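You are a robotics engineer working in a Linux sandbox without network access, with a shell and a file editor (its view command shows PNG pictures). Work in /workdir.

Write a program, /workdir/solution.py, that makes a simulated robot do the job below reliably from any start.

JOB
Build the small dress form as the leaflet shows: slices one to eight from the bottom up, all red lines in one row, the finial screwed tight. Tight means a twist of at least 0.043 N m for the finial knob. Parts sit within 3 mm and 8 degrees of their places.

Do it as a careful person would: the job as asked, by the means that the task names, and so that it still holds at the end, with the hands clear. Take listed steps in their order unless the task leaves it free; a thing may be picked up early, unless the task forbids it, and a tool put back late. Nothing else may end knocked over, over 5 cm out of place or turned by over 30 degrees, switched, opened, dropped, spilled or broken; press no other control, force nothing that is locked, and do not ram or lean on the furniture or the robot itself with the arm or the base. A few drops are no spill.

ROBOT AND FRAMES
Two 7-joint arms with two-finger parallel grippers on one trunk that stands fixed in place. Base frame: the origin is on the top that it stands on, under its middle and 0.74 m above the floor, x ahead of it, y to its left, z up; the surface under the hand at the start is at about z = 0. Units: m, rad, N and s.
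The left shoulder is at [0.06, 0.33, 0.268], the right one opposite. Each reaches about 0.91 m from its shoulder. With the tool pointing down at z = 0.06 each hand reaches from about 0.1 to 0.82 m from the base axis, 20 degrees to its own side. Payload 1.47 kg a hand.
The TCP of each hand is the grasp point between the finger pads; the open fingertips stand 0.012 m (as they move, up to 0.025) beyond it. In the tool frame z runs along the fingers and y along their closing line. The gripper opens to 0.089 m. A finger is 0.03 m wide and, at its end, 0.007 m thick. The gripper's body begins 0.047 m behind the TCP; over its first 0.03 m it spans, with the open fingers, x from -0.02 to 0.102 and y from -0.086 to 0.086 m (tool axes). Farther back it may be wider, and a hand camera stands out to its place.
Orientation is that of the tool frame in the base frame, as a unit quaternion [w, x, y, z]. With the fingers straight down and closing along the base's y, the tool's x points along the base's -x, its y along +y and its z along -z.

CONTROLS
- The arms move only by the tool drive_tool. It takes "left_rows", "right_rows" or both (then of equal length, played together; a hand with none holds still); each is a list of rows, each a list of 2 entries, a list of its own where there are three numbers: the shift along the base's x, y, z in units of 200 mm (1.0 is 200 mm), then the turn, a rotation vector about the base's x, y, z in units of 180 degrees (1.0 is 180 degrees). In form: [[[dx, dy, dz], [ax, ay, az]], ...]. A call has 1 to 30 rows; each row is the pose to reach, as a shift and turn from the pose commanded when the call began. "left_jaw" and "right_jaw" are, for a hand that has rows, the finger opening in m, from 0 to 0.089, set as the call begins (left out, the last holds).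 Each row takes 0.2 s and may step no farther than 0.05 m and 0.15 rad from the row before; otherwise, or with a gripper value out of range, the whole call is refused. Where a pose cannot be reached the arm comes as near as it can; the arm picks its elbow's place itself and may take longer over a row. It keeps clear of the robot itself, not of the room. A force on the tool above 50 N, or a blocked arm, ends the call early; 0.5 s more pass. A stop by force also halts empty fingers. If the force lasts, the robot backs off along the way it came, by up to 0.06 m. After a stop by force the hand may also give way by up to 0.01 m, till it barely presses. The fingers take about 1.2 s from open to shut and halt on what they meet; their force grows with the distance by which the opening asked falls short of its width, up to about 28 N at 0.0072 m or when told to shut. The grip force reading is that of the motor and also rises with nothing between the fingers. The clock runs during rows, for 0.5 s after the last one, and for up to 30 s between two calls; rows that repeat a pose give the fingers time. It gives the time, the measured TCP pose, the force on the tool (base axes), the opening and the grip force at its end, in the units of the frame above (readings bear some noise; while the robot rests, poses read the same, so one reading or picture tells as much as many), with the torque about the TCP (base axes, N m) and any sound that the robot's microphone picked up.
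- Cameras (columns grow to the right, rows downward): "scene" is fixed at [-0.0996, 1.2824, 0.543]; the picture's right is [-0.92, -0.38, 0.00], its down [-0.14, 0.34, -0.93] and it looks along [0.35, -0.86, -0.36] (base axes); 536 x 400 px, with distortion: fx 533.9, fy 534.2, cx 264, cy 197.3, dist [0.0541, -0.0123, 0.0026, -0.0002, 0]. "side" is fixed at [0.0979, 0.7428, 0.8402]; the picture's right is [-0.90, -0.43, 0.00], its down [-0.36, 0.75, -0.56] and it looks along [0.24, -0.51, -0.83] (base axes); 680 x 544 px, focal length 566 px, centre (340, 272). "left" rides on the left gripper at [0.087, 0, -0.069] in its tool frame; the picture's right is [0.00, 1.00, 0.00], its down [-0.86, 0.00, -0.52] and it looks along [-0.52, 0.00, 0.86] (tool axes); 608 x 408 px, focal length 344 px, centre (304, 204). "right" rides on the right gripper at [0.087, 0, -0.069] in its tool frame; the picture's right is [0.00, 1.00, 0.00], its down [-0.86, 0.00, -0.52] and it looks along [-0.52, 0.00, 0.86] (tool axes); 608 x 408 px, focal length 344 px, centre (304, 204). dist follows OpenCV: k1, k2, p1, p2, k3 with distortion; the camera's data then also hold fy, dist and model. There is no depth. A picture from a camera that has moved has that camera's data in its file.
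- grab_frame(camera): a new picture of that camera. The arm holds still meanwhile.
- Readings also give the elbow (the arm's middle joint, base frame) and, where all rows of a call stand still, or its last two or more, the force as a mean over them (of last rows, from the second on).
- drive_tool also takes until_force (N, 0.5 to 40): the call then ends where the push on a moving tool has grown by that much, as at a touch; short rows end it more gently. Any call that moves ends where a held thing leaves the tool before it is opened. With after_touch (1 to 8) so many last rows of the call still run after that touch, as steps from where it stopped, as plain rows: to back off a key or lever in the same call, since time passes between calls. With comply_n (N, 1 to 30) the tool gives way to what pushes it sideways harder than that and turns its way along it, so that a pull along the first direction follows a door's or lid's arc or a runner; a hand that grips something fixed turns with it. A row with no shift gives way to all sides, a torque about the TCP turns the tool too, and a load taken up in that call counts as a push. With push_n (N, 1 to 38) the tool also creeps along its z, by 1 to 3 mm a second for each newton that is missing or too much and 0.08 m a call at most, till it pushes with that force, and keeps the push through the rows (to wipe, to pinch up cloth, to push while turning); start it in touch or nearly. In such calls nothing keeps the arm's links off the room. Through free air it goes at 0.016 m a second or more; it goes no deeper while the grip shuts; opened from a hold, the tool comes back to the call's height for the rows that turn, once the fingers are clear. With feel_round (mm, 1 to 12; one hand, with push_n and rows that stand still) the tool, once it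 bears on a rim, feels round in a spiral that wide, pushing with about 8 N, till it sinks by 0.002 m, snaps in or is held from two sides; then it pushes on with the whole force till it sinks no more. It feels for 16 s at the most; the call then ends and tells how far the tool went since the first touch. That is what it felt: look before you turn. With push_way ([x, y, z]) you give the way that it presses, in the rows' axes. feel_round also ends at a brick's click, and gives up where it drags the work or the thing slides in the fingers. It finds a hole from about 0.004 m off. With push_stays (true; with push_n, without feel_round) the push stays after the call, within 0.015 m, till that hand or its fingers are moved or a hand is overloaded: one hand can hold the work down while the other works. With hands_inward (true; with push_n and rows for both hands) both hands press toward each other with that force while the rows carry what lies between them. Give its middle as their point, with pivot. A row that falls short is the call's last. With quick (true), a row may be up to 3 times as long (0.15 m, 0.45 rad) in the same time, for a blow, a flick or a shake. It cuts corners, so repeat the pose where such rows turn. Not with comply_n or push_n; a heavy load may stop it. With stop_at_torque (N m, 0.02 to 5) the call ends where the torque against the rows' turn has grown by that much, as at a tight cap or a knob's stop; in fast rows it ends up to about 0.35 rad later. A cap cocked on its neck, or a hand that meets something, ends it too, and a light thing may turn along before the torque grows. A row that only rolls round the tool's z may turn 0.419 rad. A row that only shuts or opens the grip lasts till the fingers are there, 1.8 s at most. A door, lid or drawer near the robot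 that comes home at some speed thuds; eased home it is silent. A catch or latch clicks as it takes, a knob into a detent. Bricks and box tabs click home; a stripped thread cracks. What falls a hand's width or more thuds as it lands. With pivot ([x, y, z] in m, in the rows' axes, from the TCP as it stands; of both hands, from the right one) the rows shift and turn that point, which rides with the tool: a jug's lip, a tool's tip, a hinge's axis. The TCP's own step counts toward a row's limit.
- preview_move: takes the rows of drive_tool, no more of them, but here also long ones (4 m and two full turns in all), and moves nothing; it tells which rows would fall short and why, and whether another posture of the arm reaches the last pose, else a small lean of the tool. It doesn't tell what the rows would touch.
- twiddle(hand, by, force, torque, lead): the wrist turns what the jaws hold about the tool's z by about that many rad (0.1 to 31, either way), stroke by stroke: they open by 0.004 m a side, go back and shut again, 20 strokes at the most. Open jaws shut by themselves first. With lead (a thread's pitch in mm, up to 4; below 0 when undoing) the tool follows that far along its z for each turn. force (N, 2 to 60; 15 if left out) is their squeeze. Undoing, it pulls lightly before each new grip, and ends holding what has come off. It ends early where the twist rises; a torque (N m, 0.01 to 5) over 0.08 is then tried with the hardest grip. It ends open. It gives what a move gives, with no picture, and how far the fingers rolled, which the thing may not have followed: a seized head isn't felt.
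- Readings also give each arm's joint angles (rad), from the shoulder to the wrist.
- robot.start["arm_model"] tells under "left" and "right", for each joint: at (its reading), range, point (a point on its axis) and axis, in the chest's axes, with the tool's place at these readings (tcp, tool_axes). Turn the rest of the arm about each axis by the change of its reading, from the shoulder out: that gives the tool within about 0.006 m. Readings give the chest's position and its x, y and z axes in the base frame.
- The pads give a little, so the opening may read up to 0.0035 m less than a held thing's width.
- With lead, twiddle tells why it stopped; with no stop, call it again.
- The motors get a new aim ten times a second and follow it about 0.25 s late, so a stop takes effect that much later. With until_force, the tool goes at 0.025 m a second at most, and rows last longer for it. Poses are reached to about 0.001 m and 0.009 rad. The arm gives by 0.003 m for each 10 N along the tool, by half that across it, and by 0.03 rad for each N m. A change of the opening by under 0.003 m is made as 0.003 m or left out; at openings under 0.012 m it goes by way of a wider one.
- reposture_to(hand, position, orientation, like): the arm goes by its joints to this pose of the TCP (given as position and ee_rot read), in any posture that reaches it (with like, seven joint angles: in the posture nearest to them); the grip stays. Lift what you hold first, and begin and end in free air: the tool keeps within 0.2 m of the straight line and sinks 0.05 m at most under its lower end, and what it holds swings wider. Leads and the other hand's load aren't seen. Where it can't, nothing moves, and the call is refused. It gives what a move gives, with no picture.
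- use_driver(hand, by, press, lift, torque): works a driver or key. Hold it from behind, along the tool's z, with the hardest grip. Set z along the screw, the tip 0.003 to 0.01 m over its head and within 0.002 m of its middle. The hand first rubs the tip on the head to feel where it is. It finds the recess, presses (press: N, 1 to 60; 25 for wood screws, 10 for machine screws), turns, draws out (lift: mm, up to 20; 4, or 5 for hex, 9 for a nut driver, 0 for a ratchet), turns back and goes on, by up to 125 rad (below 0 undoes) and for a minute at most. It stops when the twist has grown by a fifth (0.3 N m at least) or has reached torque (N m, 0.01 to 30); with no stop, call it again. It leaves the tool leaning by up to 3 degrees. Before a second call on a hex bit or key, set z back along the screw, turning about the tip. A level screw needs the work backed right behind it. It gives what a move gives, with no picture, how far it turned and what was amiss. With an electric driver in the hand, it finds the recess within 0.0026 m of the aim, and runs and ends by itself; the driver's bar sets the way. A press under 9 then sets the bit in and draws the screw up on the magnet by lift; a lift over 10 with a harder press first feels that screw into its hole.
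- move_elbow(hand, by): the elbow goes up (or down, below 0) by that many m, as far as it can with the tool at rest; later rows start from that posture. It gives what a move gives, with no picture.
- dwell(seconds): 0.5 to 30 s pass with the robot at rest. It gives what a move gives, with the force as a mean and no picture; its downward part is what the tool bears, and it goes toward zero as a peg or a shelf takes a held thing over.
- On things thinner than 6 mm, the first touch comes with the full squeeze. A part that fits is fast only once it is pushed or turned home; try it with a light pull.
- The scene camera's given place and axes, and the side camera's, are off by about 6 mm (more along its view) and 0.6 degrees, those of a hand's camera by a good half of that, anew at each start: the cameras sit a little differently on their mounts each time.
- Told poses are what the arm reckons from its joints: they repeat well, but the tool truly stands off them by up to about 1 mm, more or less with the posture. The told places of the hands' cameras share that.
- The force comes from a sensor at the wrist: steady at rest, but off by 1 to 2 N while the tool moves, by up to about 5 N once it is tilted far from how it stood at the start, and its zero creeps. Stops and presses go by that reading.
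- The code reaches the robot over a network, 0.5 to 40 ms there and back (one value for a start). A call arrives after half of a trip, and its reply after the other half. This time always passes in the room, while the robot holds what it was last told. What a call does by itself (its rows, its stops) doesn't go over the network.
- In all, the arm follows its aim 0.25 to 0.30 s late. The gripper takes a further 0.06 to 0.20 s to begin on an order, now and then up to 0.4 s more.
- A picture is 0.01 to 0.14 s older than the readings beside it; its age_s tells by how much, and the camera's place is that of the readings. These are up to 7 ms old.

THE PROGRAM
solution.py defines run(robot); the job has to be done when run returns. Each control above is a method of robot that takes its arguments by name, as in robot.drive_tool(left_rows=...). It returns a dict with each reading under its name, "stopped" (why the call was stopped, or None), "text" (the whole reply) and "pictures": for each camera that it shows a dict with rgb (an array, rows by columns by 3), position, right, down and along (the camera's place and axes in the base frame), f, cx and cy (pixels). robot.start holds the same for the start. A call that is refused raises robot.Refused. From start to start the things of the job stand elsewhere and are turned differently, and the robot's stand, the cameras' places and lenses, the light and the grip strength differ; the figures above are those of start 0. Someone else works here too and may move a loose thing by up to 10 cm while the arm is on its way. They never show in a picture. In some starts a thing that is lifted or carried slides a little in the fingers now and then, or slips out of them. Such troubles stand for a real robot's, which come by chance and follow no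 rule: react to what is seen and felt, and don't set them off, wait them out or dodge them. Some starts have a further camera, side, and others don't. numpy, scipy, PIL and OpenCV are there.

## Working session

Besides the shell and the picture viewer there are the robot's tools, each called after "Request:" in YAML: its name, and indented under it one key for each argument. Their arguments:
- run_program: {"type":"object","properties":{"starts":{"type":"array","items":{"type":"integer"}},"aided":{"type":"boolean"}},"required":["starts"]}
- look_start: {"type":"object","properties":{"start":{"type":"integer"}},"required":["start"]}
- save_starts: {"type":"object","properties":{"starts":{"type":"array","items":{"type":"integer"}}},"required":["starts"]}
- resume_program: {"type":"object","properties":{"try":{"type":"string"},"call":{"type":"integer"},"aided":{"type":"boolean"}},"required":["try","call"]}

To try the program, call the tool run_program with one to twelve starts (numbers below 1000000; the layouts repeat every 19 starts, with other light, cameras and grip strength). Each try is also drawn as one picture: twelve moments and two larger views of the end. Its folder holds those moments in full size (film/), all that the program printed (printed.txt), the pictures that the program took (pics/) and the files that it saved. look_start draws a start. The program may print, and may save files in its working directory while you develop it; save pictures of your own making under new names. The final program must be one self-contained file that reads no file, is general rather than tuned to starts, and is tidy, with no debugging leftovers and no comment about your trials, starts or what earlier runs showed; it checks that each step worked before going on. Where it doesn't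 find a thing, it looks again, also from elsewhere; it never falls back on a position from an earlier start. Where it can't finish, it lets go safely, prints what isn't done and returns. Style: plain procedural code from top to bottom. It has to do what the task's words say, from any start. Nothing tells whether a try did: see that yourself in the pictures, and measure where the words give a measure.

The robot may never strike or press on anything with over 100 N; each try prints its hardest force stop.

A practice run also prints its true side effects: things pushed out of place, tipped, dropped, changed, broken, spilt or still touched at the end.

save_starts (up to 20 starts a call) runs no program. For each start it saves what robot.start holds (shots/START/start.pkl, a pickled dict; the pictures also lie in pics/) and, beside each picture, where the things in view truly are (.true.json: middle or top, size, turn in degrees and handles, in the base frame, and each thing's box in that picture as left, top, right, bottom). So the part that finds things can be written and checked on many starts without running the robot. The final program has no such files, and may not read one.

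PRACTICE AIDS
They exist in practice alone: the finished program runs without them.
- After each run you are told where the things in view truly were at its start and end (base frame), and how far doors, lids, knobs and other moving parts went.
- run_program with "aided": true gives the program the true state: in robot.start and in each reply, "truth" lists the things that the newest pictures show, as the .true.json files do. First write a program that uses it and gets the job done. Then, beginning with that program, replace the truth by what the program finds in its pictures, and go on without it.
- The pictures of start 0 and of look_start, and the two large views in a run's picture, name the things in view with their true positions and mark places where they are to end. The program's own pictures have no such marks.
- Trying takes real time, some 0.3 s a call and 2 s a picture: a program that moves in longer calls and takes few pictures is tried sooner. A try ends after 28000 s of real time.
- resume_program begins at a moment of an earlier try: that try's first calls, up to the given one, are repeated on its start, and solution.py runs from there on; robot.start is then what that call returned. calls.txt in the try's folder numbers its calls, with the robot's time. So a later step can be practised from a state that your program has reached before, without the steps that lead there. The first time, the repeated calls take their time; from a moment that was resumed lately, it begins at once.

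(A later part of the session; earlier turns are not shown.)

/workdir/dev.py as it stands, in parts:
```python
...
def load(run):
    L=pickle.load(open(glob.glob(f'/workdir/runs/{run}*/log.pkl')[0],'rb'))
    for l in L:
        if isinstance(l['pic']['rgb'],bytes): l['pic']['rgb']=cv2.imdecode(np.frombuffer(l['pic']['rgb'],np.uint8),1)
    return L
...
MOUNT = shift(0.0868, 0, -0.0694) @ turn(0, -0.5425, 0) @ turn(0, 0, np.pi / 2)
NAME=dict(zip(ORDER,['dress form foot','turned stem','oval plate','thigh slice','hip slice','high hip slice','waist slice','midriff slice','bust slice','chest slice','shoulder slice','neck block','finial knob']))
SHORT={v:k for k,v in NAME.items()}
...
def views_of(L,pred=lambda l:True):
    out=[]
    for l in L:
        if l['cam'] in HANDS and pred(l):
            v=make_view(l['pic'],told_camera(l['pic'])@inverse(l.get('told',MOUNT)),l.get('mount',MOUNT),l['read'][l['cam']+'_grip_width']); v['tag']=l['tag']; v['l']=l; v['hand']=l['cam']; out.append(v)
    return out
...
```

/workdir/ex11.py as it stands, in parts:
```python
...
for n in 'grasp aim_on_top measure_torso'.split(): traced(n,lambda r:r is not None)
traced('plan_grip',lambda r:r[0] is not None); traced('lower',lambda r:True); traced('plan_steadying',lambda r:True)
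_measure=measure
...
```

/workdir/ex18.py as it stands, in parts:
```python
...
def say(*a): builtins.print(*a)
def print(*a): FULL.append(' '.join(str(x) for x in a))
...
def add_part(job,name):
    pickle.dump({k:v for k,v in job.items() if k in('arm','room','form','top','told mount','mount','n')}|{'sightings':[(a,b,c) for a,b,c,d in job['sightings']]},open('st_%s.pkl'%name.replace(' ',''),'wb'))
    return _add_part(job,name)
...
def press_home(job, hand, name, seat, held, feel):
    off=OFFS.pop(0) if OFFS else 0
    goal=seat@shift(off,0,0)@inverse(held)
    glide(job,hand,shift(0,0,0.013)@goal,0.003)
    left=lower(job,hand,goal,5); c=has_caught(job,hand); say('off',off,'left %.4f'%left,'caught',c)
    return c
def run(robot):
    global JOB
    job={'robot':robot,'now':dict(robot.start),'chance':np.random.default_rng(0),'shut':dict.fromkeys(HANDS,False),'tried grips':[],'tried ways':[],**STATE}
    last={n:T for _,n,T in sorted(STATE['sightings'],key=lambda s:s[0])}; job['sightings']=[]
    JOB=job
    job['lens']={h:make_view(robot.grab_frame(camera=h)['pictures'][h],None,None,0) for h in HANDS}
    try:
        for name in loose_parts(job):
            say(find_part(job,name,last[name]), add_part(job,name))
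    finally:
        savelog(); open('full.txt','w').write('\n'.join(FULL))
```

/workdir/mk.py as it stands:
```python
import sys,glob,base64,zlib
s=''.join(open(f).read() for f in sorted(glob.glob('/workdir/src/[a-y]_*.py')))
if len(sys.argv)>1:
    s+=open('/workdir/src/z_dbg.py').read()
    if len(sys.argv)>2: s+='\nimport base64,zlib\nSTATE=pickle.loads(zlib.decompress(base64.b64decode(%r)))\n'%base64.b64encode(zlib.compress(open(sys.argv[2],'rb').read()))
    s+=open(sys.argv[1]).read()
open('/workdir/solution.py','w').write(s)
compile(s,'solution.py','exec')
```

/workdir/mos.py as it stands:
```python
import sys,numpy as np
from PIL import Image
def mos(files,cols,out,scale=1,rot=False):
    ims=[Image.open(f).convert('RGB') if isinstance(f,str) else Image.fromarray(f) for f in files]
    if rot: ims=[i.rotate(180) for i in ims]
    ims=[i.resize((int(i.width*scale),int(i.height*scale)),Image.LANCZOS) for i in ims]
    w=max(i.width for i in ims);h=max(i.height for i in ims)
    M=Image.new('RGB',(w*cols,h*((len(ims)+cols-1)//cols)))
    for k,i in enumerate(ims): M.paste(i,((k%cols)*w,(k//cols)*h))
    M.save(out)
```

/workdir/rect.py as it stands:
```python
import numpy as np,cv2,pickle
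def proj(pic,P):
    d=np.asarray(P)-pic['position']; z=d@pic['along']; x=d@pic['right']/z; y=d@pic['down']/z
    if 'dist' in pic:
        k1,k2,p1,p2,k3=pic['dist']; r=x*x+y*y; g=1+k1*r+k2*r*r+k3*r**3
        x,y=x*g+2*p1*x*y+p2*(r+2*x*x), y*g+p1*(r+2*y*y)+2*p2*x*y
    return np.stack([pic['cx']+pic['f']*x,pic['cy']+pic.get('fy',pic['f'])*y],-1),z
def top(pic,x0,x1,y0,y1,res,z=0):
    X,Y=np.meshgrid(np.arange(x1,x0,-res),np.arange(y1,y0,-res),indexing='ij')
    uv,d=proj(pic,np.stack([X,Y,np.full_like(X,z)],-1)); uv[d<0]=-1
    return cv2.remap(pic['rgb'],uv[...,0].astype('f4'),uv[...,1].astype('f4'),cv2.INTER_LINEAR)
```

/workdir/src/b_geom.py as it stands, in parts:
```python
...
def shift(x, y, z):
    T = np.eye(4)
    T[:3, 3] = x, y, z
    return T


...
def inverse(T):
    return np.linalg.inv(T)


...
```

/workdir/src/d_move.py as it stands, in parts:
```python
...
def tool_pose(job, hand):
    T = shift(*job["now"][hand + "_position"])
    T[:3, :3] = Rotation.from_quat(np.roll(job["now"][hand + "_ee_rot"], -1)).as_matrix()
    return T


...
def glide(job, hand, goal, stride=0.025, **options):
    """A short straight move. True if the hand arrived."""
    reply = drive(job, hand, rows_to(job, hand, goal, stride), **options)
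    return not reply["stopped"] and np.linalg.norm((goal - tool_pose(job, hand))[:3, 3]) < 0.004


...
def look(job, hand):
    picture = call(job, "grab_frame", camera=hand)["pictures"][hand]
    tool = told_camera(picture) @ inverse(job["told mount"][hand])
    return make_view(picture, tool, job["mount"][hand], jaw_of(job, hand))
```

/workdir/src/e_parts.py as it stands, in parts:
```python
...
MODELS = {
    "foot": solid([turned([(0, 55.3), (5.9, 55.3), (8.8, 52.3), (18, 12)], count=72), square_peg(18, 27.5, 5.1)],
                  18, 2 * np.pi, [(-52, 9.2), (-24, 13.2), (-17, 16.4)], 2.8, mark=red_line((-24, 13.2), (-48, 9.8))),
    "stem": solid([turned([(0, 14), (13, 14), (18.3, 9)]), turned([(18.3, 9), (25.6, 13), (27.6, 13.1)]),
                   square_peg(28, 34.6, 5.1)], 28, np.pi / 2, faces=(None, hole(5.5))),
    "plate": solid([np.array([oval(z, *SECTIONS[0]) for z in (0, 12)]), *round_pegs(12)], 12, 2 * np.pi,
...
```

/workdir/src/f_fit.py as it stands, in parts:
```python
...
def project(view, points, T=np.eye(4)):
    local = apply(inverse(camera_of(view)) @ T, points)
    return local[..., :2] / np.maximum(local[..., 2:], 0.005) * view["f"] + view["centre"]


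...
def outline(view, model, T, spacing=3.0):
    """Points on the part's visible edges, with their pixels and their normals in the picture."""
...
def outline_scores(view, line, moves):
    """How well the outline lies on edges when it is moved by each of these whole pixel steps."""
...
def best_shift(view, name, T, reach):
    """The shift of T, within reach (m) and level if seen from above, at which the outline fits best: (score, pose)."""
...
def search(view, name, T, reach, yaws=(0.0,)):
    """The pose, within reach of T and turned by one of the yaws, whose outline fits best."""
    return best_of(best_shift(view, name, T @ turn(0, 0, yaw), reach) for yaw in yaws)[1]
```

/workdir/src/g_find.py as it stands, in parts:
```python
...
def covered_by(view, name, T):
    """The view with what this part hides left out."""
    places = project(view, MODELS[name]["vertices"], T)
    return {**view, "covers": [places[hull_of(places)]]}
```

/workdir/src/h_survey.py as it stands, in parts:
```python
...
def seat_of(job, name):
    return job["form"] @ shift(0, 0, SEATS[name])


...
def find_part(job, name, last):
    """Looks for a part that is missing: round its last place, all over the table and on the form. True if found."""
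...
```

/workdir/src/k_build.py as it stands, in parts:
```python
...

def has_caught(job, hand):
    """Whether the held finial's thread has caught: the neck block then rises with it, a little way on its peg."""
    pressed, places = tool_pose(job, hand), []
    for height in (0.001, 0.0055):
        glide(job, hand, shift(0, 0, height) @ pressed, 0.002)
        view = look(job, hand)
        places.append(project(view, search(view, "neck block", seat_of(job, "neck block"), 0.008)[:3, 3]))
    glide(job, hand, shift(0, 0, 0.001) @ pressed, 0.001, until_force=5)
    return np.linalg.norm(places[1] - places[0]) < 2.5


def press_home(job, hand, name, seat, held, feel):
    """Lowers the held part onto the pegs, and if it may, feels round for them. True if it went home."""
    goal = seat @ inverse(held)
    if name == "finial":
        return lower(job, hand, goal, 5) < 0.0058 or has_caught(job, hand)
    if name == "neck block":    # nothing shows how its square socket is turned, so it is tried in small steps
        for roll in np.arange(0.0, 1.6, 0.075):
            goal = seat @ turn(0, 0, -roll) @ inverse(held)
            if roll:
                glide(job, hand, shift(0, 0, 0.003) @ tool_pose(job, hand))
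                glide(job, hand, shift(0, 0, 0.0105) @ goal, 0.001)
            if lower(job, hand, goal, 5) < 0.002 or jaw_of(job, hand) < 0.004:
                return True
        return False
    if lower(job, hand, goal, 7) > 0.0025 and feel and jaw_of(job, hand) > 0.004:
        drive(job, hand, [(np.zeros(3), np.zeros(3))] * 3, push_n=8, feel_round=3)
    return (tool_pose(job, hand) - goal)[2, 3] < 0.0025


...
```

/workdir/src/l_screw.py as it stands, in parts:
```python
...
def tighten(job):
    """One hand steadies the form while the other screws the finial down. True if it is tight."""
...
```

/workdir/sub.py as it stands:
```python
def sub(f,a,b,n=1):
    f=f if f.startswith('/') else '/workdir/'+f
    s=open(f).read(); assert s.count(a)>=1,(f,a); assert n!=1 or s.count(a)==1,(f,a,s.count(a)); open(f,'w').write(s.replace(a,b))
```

```bash
cd /workdir && grep -n "finial\|lifted" runs/039_start106/full.txt | head -50 | cut -c1-140; python3 - <<'E'
import sys
sys.argv=['x']
from dev import *
L=load('runs/039_start106'); V=views_of(L)
ims=[]
for v in V:
    if any(n=='neck block' for n,_ in v['l'].get('fits',[])) and 'set_on' in v['tag'] and v['l']['n']<480:
        im=v['rgb'].astype(np.uint8)[140:340,230:390]; im=cv2.resize(im,None,fx=2.4,fy=2.4,interpolation=cv2.INTER_CUBIC)
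        for n,T in v['l']['fits']:
            if n=='neck block':
                for p in outline(v,MODELS[n],T,5)['places']: cv2.circle(im,tuple((((p-[230,140])+0.5)*2.4).astype(int)),1,(0,255,0),-1)
        im=im[::-1,::-1].copy(); cv2.putText(im,str(v['l']['n']),(5,18),0,0.6,(0,0,255),2); ims.append(im)
mos(ims,4,'v/a.png')
E
```

```text
9:#409 t505 examine finial -> True
10:#409 t505 find_part finial -> True
12:#409 t505 plan_grip finial -> (right,([0.007 -0.000 0.030 y180 t180],0.0218,.),True)
13:#409 t505 make_room finial -> False
16:   measure finial [ 0.6 -0.3  0.2  0.  -0.  -0. ] edge 0.62 truth 
17:   measure finial [ 0.2 -0.1  0.2 -0.2 -0.2  0. ] edge 0.64 truth 
18:#416 t521 grasp right finial -> [-0.007 0.001 0.030 y180 t180]
20:   in hand finial [-0.5  0.5  0.  -0.3 -0.3 -0. ] edge 0.74 truth 
22:#420 t526 aim_on_top finial -> [0.331 0.103 0.218 y-100 t0]
23:   in hand finial [ 0.5  0.   0.4  0.1 -0.1 -0. ] edge 0.65 truth 
27:   in hand finial [-0.  -0.  -0.1 -0.2 -0.3  0. ] edge 0.71 truth 
29:#434 t538 aim_on_top finial -> [0.331 0.103 0.218 y-100 t0]
30:   in hand finial [ 0.5  0.1  0.4  0.1 -0.  -0. ] edge 0.63 truth 
34:   in hand finial [ 0.  -0.   0.  -0.  -0.2 -0. ] edge 0.71 truth 
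36:#449 t551 aim_on_top finial -> [0.331 0.103 0.218 y-100 t0]
37:   in hand finial [ 0.5  0.1  0.3  0.2 -0.1 -0. ] edge 0.64 truth 
41:   in hand finial [ 0.   0.   0.   0.  -0.2 -0. ] edge 0.71 truth 
43:#464 t564 aim_on_top finial -> [0.331 0.103 0.218 y-100 t0]
44:   in hand finial [ 0.5  0.1  0.4  0.2  0.  -0. ] edge 0.64 truth 
47:#477 t577 set_on right finial -> False
52:#483 t587 put_down right finial -> [0.230 -0.164 0.003 y60 t0]
54:#484 t587 plan_grip finial -> (right,([0.004 -0.006 0.030 y-60 t180],0.0218,.),True)
55:#484 t587 make_room finial -> False
58:   measure finial [  5.4 -13.2   0.1   0.    0.    0. ] edge 0.54 truth 
59:#488 t592 grasp right finial -> None
67:#497 t600 examine finial -> False
75:#508 t616 examine finial -> True
76:#508 t616 find_part finial -> True
78:#508 t616 plan_grip finial -> (right,([-0.003 0.001 0.029 y163 t142],0.0218,.),False)
79:#508 t616 make_room finial -> False
82:#510 t626 free_spots right finial -> ..
85:   measure finial [-10.4  -0.7  -6.7  -0.1  -0.1   0. ] edge 0.54 truth 
86:   measure finial [-2.8  1.9 -0.3  0.  -0.1  0. ] edge 0.51 truth 
87:#519 t637 grasp right finial -> None
95:#528 t647 examine finial -> False
122:#576 t709 examine finial -> True
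123:#576 t709 find_part finial -> True
126:#577 t717 plan_grip finial -> (left,([0.000 -0.000 0.030 y180 t180],0.0218,.),True)
127:#577 t717 make_room finial -> False
130:   measure finial [ 1.2 -0.8 -0.1  0.1  0.8  0. ] edge 0.51 truth 
131:   measure finial [ 0.3  0.2  1.   0.2  1.2 -0. ] edge 0.55 truth 
132:#584 t728 grasp left finial -> [0.000 -0.000 0.031 y180 t180]
134:   in hand finial [-1.1 -0.3 -0.8  0.  -0.  -0. ] edge 0.69 truth 
136:#588 t732 aim_on_top finial -> None
146:   in hand finial [-0.5  0.  -0.5  0.2 -0.4  0. ] edge 0.69 truth 
148:#602 t750 aim_on_top finial -> None
156:   in hand finial [-0.2  0.  -0.3  0.1 -0.5 -0. ] edge 0.69 truth 
158:#612 t763 aim_on_top finial -> None
166:   in hand finial [-0.2 -0.  -0.2  0.1 -0.5 -0. ] edge 0.67 truth 
168:#622 t777 aim_on_top finial -> NoneTraceback (most recent call last):
  File "<stdin>", line 4, in <module>
  File "/workdir/dev.py", line 6, in load
    L=pickle.load(open(glob.glob(f'/workdir/runs/{run}*/log.pkl')[0],'rb'))
                       ~~~~~~~~~~~~~~~~~~~~~~~~~~~~~~~~~~~~~~~~~~^^^
IndexError: list index out of range
```

View /workdir/v/a.png

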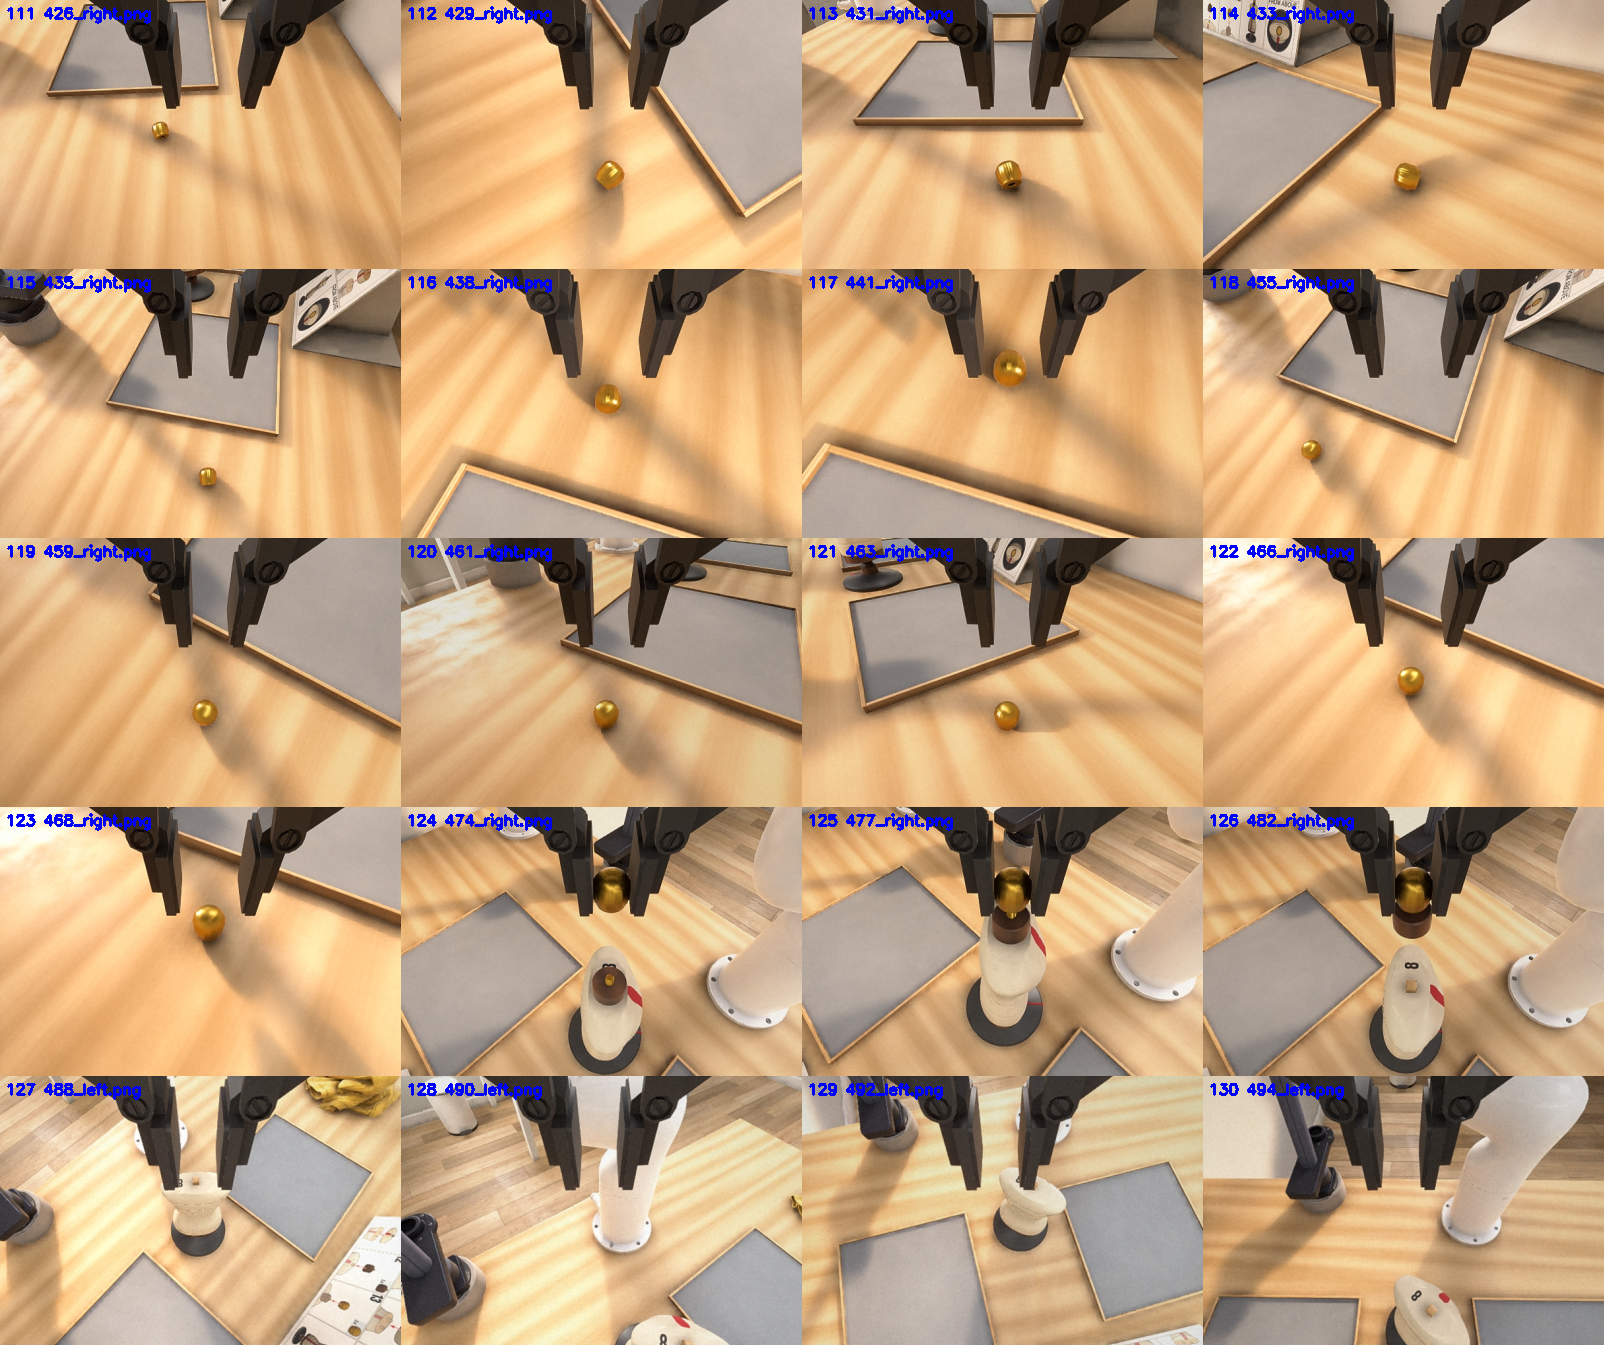

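```bash
cd /workdir && cat dev.py; python3 - <<'E'
import sys
sys.argv=['x']
from dev import *
L=load('039_start106'); V=views_of(L)
ims=[]
for v in V:
    if any(n=='neck block' for n,_ in v['l'].get('fits',[])) and 'set_on' in v['tag'] and v['l']['n']<480:
        im=v['rgb'].astype(np.uint8)[140:340,230:390]; im=cv2.resize(im,None,fx=2.4,fy=2.4,interpolation=cv2.INTER_CUBIC)
        for n,T in v['l']['fits']:
            if n=='neck block':
                for p in outline(v,MODELS[n],T,5)['places']: cv2.circle(im,tuple((((p-[230,140])+0.5)*2.4).astype(int)),1,(0,255,0),-1)
        im=im[::-1,::-1].copy(); cv2.putText(im,str(v['l']['n']),(5,18),0,0.6,(0,0,255),2); ims.append(im)
mos(ims,4,'v/a.png')
E
```

```text
import pickle,glob,os,sys,time,json
from mos import mos
from rect import proj
for _f in sorted(glob.glob('/workdir/src/[a-y]_*.py')): exec(compile(open(_f).read(),_f,'exec'))
def load(run):
    L=pickle.load(open(glob.glob(f'/workdir/runs/{run}*/log.pkl')[0],'rb'))
    for l in L:
        if isinstance(l['pic']['rgb'],bytes): l['pic']['rgb']=cv2.imdecode(np.frombuffer(l['pic']['rgb'],np.uint8),1)
    return L
def start_of(s): return pickle.load(open(f'/workdir/shots/{s%19}/start.pkl','rb'))
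TRUTH=pickle.load(open('/workdir/truth0.pkl','rb'))
def crop(l,c,half,size=300):
    uv,z=proj(l['pic'],np.array(c,float)); r=half*l['pic']['f']/z
    M=np.array([[2*r/size,0,uv[0]-r],[0,2*r/size,uv[1]-r]])
    return cv2.warpAffine(l['pic']['rgb'],M,(size,size),flags=cv2.INTER_CUBIC|cv2.WARP_INVERSE_MAP)[::-1,::-1]

MOUNT = shift(0.0868, 0, -0.0694) @ turn(0, -0.5425, 0) @ turn(0, 0, np.pi / 2)
NAME=dict(zip(ORDER,['dress form foot','turned stem','oval plate','thigh slice','hip slice','high hip slice','waist slice','midriff slice','bust slice','chest slice','shoulder slice','neck block','finial knob']))
SHORT={v:k for k,v in NAME.items()}
def true_pose(t,name):
    b=MODELS[name]['body']; return upright(t['centre'][0],t['centre'][1],t['foot_top_z'][0],np.radians(t['yaw']))@shift(0,-(b[:,1].max()+b[:,1].min())/2,0)
def views_of(L,pred=lambda l:True):
    out=[]
    for l in L:
        if l['cam'] in HANDS and pred(l):
            v=make_view(l['pic'],told_camera(l['pic'])@inverse(l.get('told',MOUNT)),l.get('mount',MOUNT),l['read'][l['cam']+'_grip_width']); v['tag']=l['tag']; v['l']=l; v['hand']=l['cam']; out.append(v)
    return out
def draw(v,lines,size=400,half=None):
    if isinstance(lines,dict): lines=[lines]
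    pl=np.vstack([l['places'] for l in lines])
    if len(pl)==0: return cv2.resize(v['rgb'].astype(np.uint8),(size,size))[::-1,::-1]
    c=(pl.min(0)+pl.max(0))/2; r=half or (np.ptp(pl,axis=0).max()*0.6+4); k=size/(2*r)
    im=cv2.warpAffine(v['rgb'],np.array([[1/k,0,c[0]-r],[0,1/k,c[1]-r]]),(size,size),flags=cv2.INTER_CUBIC|cv2.WARP_INVERSE_MAP).clip(0,255).astype(np.uint8)
    for j,line in enumerate(lines):
      for i,p in enumerate(line['places']):
        q=((p-c+r)*k*16).astype(int); cv2.circle(im,tuple(q),16,(0,255,255) if line['red'][i] else [(0,255,0),(255,0,255),(0,0,255)][j%3],-1,cv2.LINE_AA,4)
    return im[::-1,::-1]
def dif(A,B):
    E=inverse(A)@B; return np.r_[E[:3,3]*1000,np.degrees(rotvec(E))].round(1)
```

View /workdir/v/a.png

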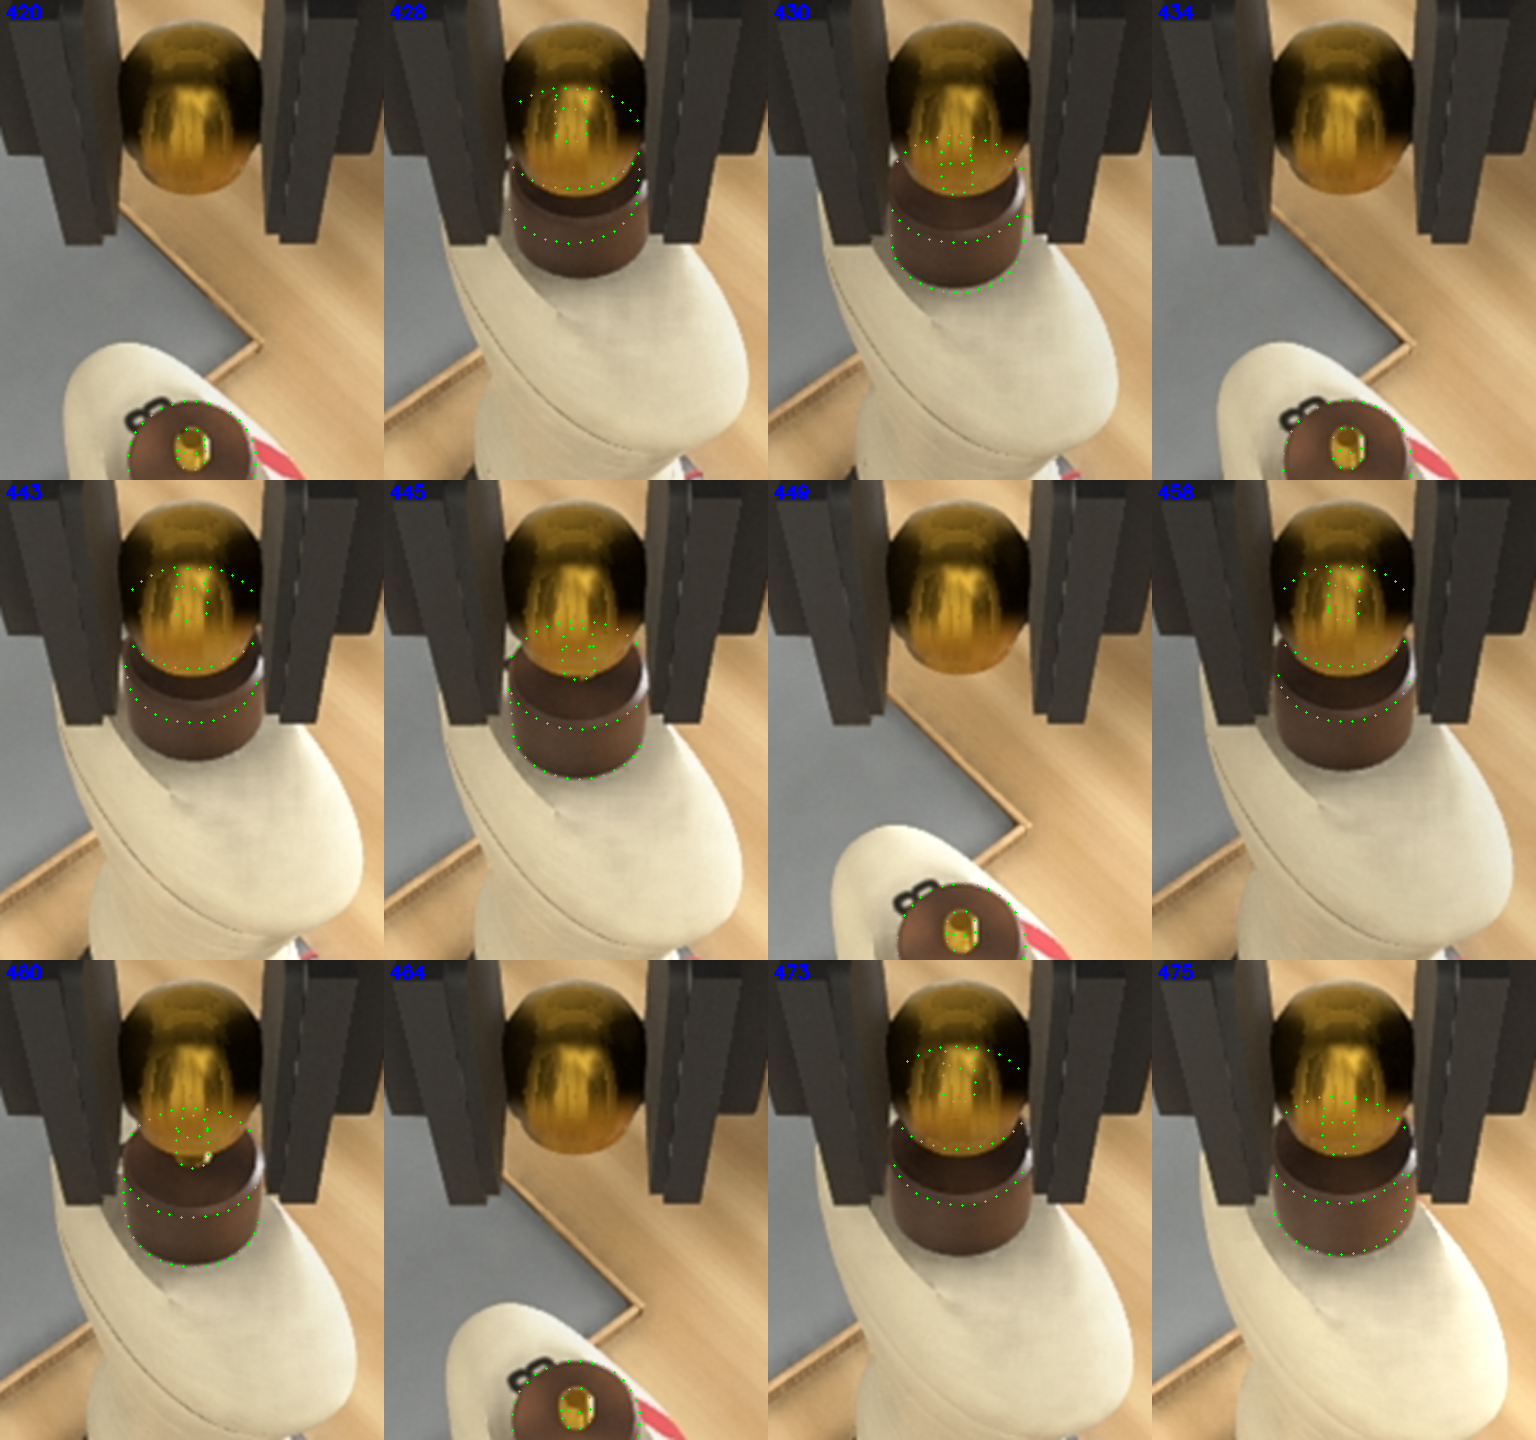

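```bash
cd /workdir && cat > t24.py <<'E'
import sys
run=sys.argv[1]
from dev import *
L=load(run); V=views_of(L)
held=None; seat=None
for v in V:
    f=dict(v['l'].get('fits',[]))
    if 'finial' in f and 'set_on' in v['tag']:
        held=inverse(v['tool'])@f['finial']
        if 'neck block' in f: seat=f['neck block']
    elif 'neck block' in f and 'set_on' in v['tag'] and v['l']['n']<480:
        c=covered_by(v,'finial',v['tool']@held); out=[]
        for dx,dy in [(0,0),(.002,0),(0,.002),(-.002,0),(0,-.002)]:
            s,T=best_shift(c,'neck block',shift(dx,dy,0)@seat,0.006); out.append('%s %.2f'%(project(v,T[:3,3]).round(0),s))
        print(v['l']['n'],*out)
E
python3 t24.py 039_start106
```

```text
Traceback (most recent call last):
  File "/workdir/t24.py", line 4, in <module>
    L=load(run); V=views_of(L)
  File "/workdir/dev.py", line 6, in load
    L=pickle.load(open(glob.glob(f'/workdir/runs/{run}*/log.pkl')[0],'rb'))
                       ~~~~~~~~~~~~~~~~~~~~~~~~~~~~~~~~~~~~~~~~~~^^^
IndexError: list index out of range
```

```bash
cd /workdir && sed -i 's/^run=sys.argv\[1\]//; s/load(run)/load(sys.argv[1])/' t24.py && python3 t24.py 039_start106
```

```text
428 [307. 246.] 0.59 [307. 247.] 0.59 [307. 246.] 0.59 [307. 246.] 0.61 [307. 246.] 0.58
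430 [310. 241.] 0.58 [310. 242.] 0.58 [310. 241.] 0.52 [310. 241.] 0.52 [310. 242.] 0.58
443 [308. 245.] 0.61 [308. 245.] 0.60 [307. 245.] 0.60 [308. 245.] 0.61 [307. 245.] 0.61
445 [307. 238.] 0.60 [309. 238.] 0.58 [307. 239.] 0.56 [308. 238.] 0.58 [307. 238.] 0.58
458 [309. 242.] 0.57 [308. 242.] 0.59 [308. 242.] 0.53 [307. 242.] 0.53 [309. 241.] 0.59
460 [309. 235.] 0.58 [309. 235.] 0.56 [309. 235.] 0.55 [308. 235.] 0.58 [308. 235.] 0.59
473 [307. 240.] 0.58 [309. 240.] 0.58 [306. 240.] 0.58 [307. 240.] 0.57 [309. 242.] 0.59
475 [307. 240.] 0.54 [312. 240.] 0.54 [308. 240.] 0.53 [309. 239.] 0.56 [311. 240.] 0.57
```

```bash
cd /workdir && python3 - <<'E'
from sub import sub
import re
s=open('src/k_build.py').read()
a=s.index('def has_caught'); b=s.index('def press_home')
s=s[:a]+'''def has_caught(job, hand, held):
    """Whether the held finial's thread has caught: the neck block then rises with it, a little way on its peg."""
    pressed, views = tool_pose(job, hand), []
    for height in (0.001, 0.0055):
        glide(job, hand, shift(0, 0, height) @ pressed, 0.002)
        views.append(look(job, hand))
    glide(job, hand, shift(0, 0, 0.001) @ pressed, 0.001, until_force=5)
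    first = covered_by(views[0], "finial", views[0]["tool"] @ held)
    line = outline(first, MODELS["neck block"], search(first, "neck block", seat_of(job, "neck block"), 0.007))
    steps = np.array([(0, row) for row in range(-10, 4)])
    before, after = (outline_scores(view, line, steps).argmax() for view in views)
    return before - after < 3


'''+s[b:]
s=s.replace('has_caught(job, hand)\n','has_caught(job, hand, held)\n')
open('src/k_build.py','w').write(s)
E
cat > t24.py <<'E'
import sys
from dev import *
L=load(sys.argv[1]); V=views_of(L)
held=None; seat=None; pair=[]
for v in V:
    f=dict(v['l'].get('fits',[]))
    if 'finial' in f and 'set_on' in v['tag']:
        held=inverse(v['tool'])@f['finial']
        if 'neck block' in f: seat=f['neck block']
    elif 'neck block' in f and 'set_on' in v['tag'] and v['l']['n']<480:
        pair.append(v)
        if len(pair)==2:
            first=covered_by(pair[0],'finial',pair[0]['tool']@held); out=[]
            for dx,dy in [(0,0),(.003,0),(0,.003),(-.003,0),(0,-.003)]:
                line = outline(first, MODELS["neck block"], search(first, "neck block", shift(dx,dy,0)@seat, 0.007))
                steps = np.array([(0, row) for row in range(-10, 4)])
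                before, after = (outline_scores(view, line, steps).argmax() for view in pair)
                out.append((int(before),int(before-after),len(line['points'])))
            print(v['l']['n'],*out); pair=[]
E
python3 t24.py 039_start106; grep -n "def outline" -A3 src/f_fit.py | head
```

```text
430 (9, 5, 54) (10, 5, 53) (10, 5, 52) (11, 5, 51) (10, 5, 52)
445 (10, 5, 51) (10, 6, 51) (9, 5, 52) (10, 5, 51) (10, 7, 54)
460 (10, 4, 50) (9, 4, 50) (10, 4, 53) (10, 4, 51) (11, 4, 51)
475 (9, 0, 52) (10, 0, 53) (9, 0, 53) (10, -1, 54) (10, 0, 49)
68:def outline(view, model, T, spacing=3.0):
69-    """Points on the part's visible edges, with their pixels and their normals in the picture."""
70-    vertices = model["vertices"]
71-    places = project(view, vertices, T)
--
141:def outline_scores(view, line, moves):
142-    """How well the outline lies on edges when it is moved by each of these whole pixel steps."""
143-    maps = edge_maps(view)
144-    _, height, width = maps.shape
```

```bash
cd /workdir && python3 - <<'E'
s=open('ex18.py').read()
a=s.index('OFFS='); b=s.index('def press_home')
s=s[:a]+'OFFS=[0.0035,0.0]\n'+s[b:].replace('has_caught(job,hand)','has_caught(job,hand,held)').replace("say(find_part(job,name,last[name]), add_part(job,name))","say(find_part(job,name,last[name]), add_part(job,name))\n        say(tighten(job))")
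open('ex18.py','w').write(s)
E
python3 mk.py ex18.py runs/034_start109/st_finial.pkl
```

```text
(no output)
```

Request:
resume_program:
  try: "034_start109"
  call: 399
  aided: false

```text
start 109: the program ran to its end; ended at 816 s after 89 calls; force stops 0; side effects: none; picture: runs/040_start109/film.png
truly, at the start (base frame, m): dress form foot middle [0.254, 0.015, 0.015], turned 24.0 degrees; turned stem middle [0.054, -0.158, 0.018], turned -131.0 degrees; oval plate middle [0.172, 0.173, 0.016], turned -90.0 degrees; thigh slice middle [0.277, -0.164, 0.019], turned -89.0 degrees; hip slice middle [0.345, 0.297, 0.019], turned -97.0 degrees; high hip slice middle [0.357, -0.292, 0.019], turned -84.0 degrees; waist slice middle [0.242, 0.148, 0.019], turned -90.0 degrees; midriff slice middle [0.267, -0.288, 0.019], turned -87.0 degrees; bust slice middle [0.068, 0.197, 0.013], turned 18.0 degrees; chest slice middle [0.357, -0.168, 0.019], turned -91.0 degrees; shoulder slice middle [0.2, 0.29, 0.019], turned -142.0 degrees; neck block middle [0.315, 0.182, 0.018], turned 114.0 degrees; finial knob middle [0.168, -0.203, 0.017], turned -51.0 degrees; dress form leaflet middle [0.529, -0.001, 0.133], turned -89.0 degrees; slice tray middle [0.257, 0.235, 0.005], turned -90.0 degrees; stem tray middle [0.273, -0.226, 0.005], turned -93.0 degrees
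truly, at the end (base frame, m): dress form foot middle [0.254, 0.015, 0.015], turned 24.0 degrees; turned stem middle [0.254, 0.015, 0.036], turned -157.0 degrees; oval plate middle [0.254, 0.016, 0.056], turned 24.0 degrees; thigh slice middle [0.253, 0.017, 0.071], turned 24.0 degrees; hip slice middle [0.253, 0.017, 0.089], turned 24.0 degrees; high hip slice middle [0.253, 0.016, 0.107], turned 24.0 degrees; waist slice middle [0.255, 0.014, 0.124], turned 24.0 degrees; midriff slice middle [0.255, 0.011, 0.142], turned 24.0 degrees; bust slice middle [0.256, 0.009, 0.16], turned 24.0 degrees; chest slice middle [0.256, 0.01, 0.178], turned 22.0 degrees; shoulder slice middle [0.254, 0.013, 0.196], turned 21.0 degrees; neck block middle [0.254, 0.014, 0.213], turned 22.0 degrees; finial knob middle [0.254, 0.014, 0.228], turned -59.0 degrees; stem tray middle [0.273, -0.226, 0.005], turned -93.0 degrees; dress form leaflet middle [0.529, -0.001, 0.133], turned -89.0 degrees; yellow t-shirt middle [0.241, 0.557, 0.032], its own corners (two of the hem, then the upper outer ends) [[0.237, 0.636, 0.001], [0.245, 0.564, 0.001], [0.143, 0.508, 0.001], [0.318, 0.612, 0.001]], the middle of its top edge [0.218, 0.473, 0.005], 20% lying open
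off 0.0035 left 0.0072 caught False
off 0.0 left 0.0053 caught True
True True
True
```

```bash
cd /workdir && sed -i "s/traced('plan_steadying',lambda r:True)/traced('plan_steadying',lambda r:True); traced('has_caught')/" ex11.py && python3 mk.py ex11.py
```

```text
(no output)
```

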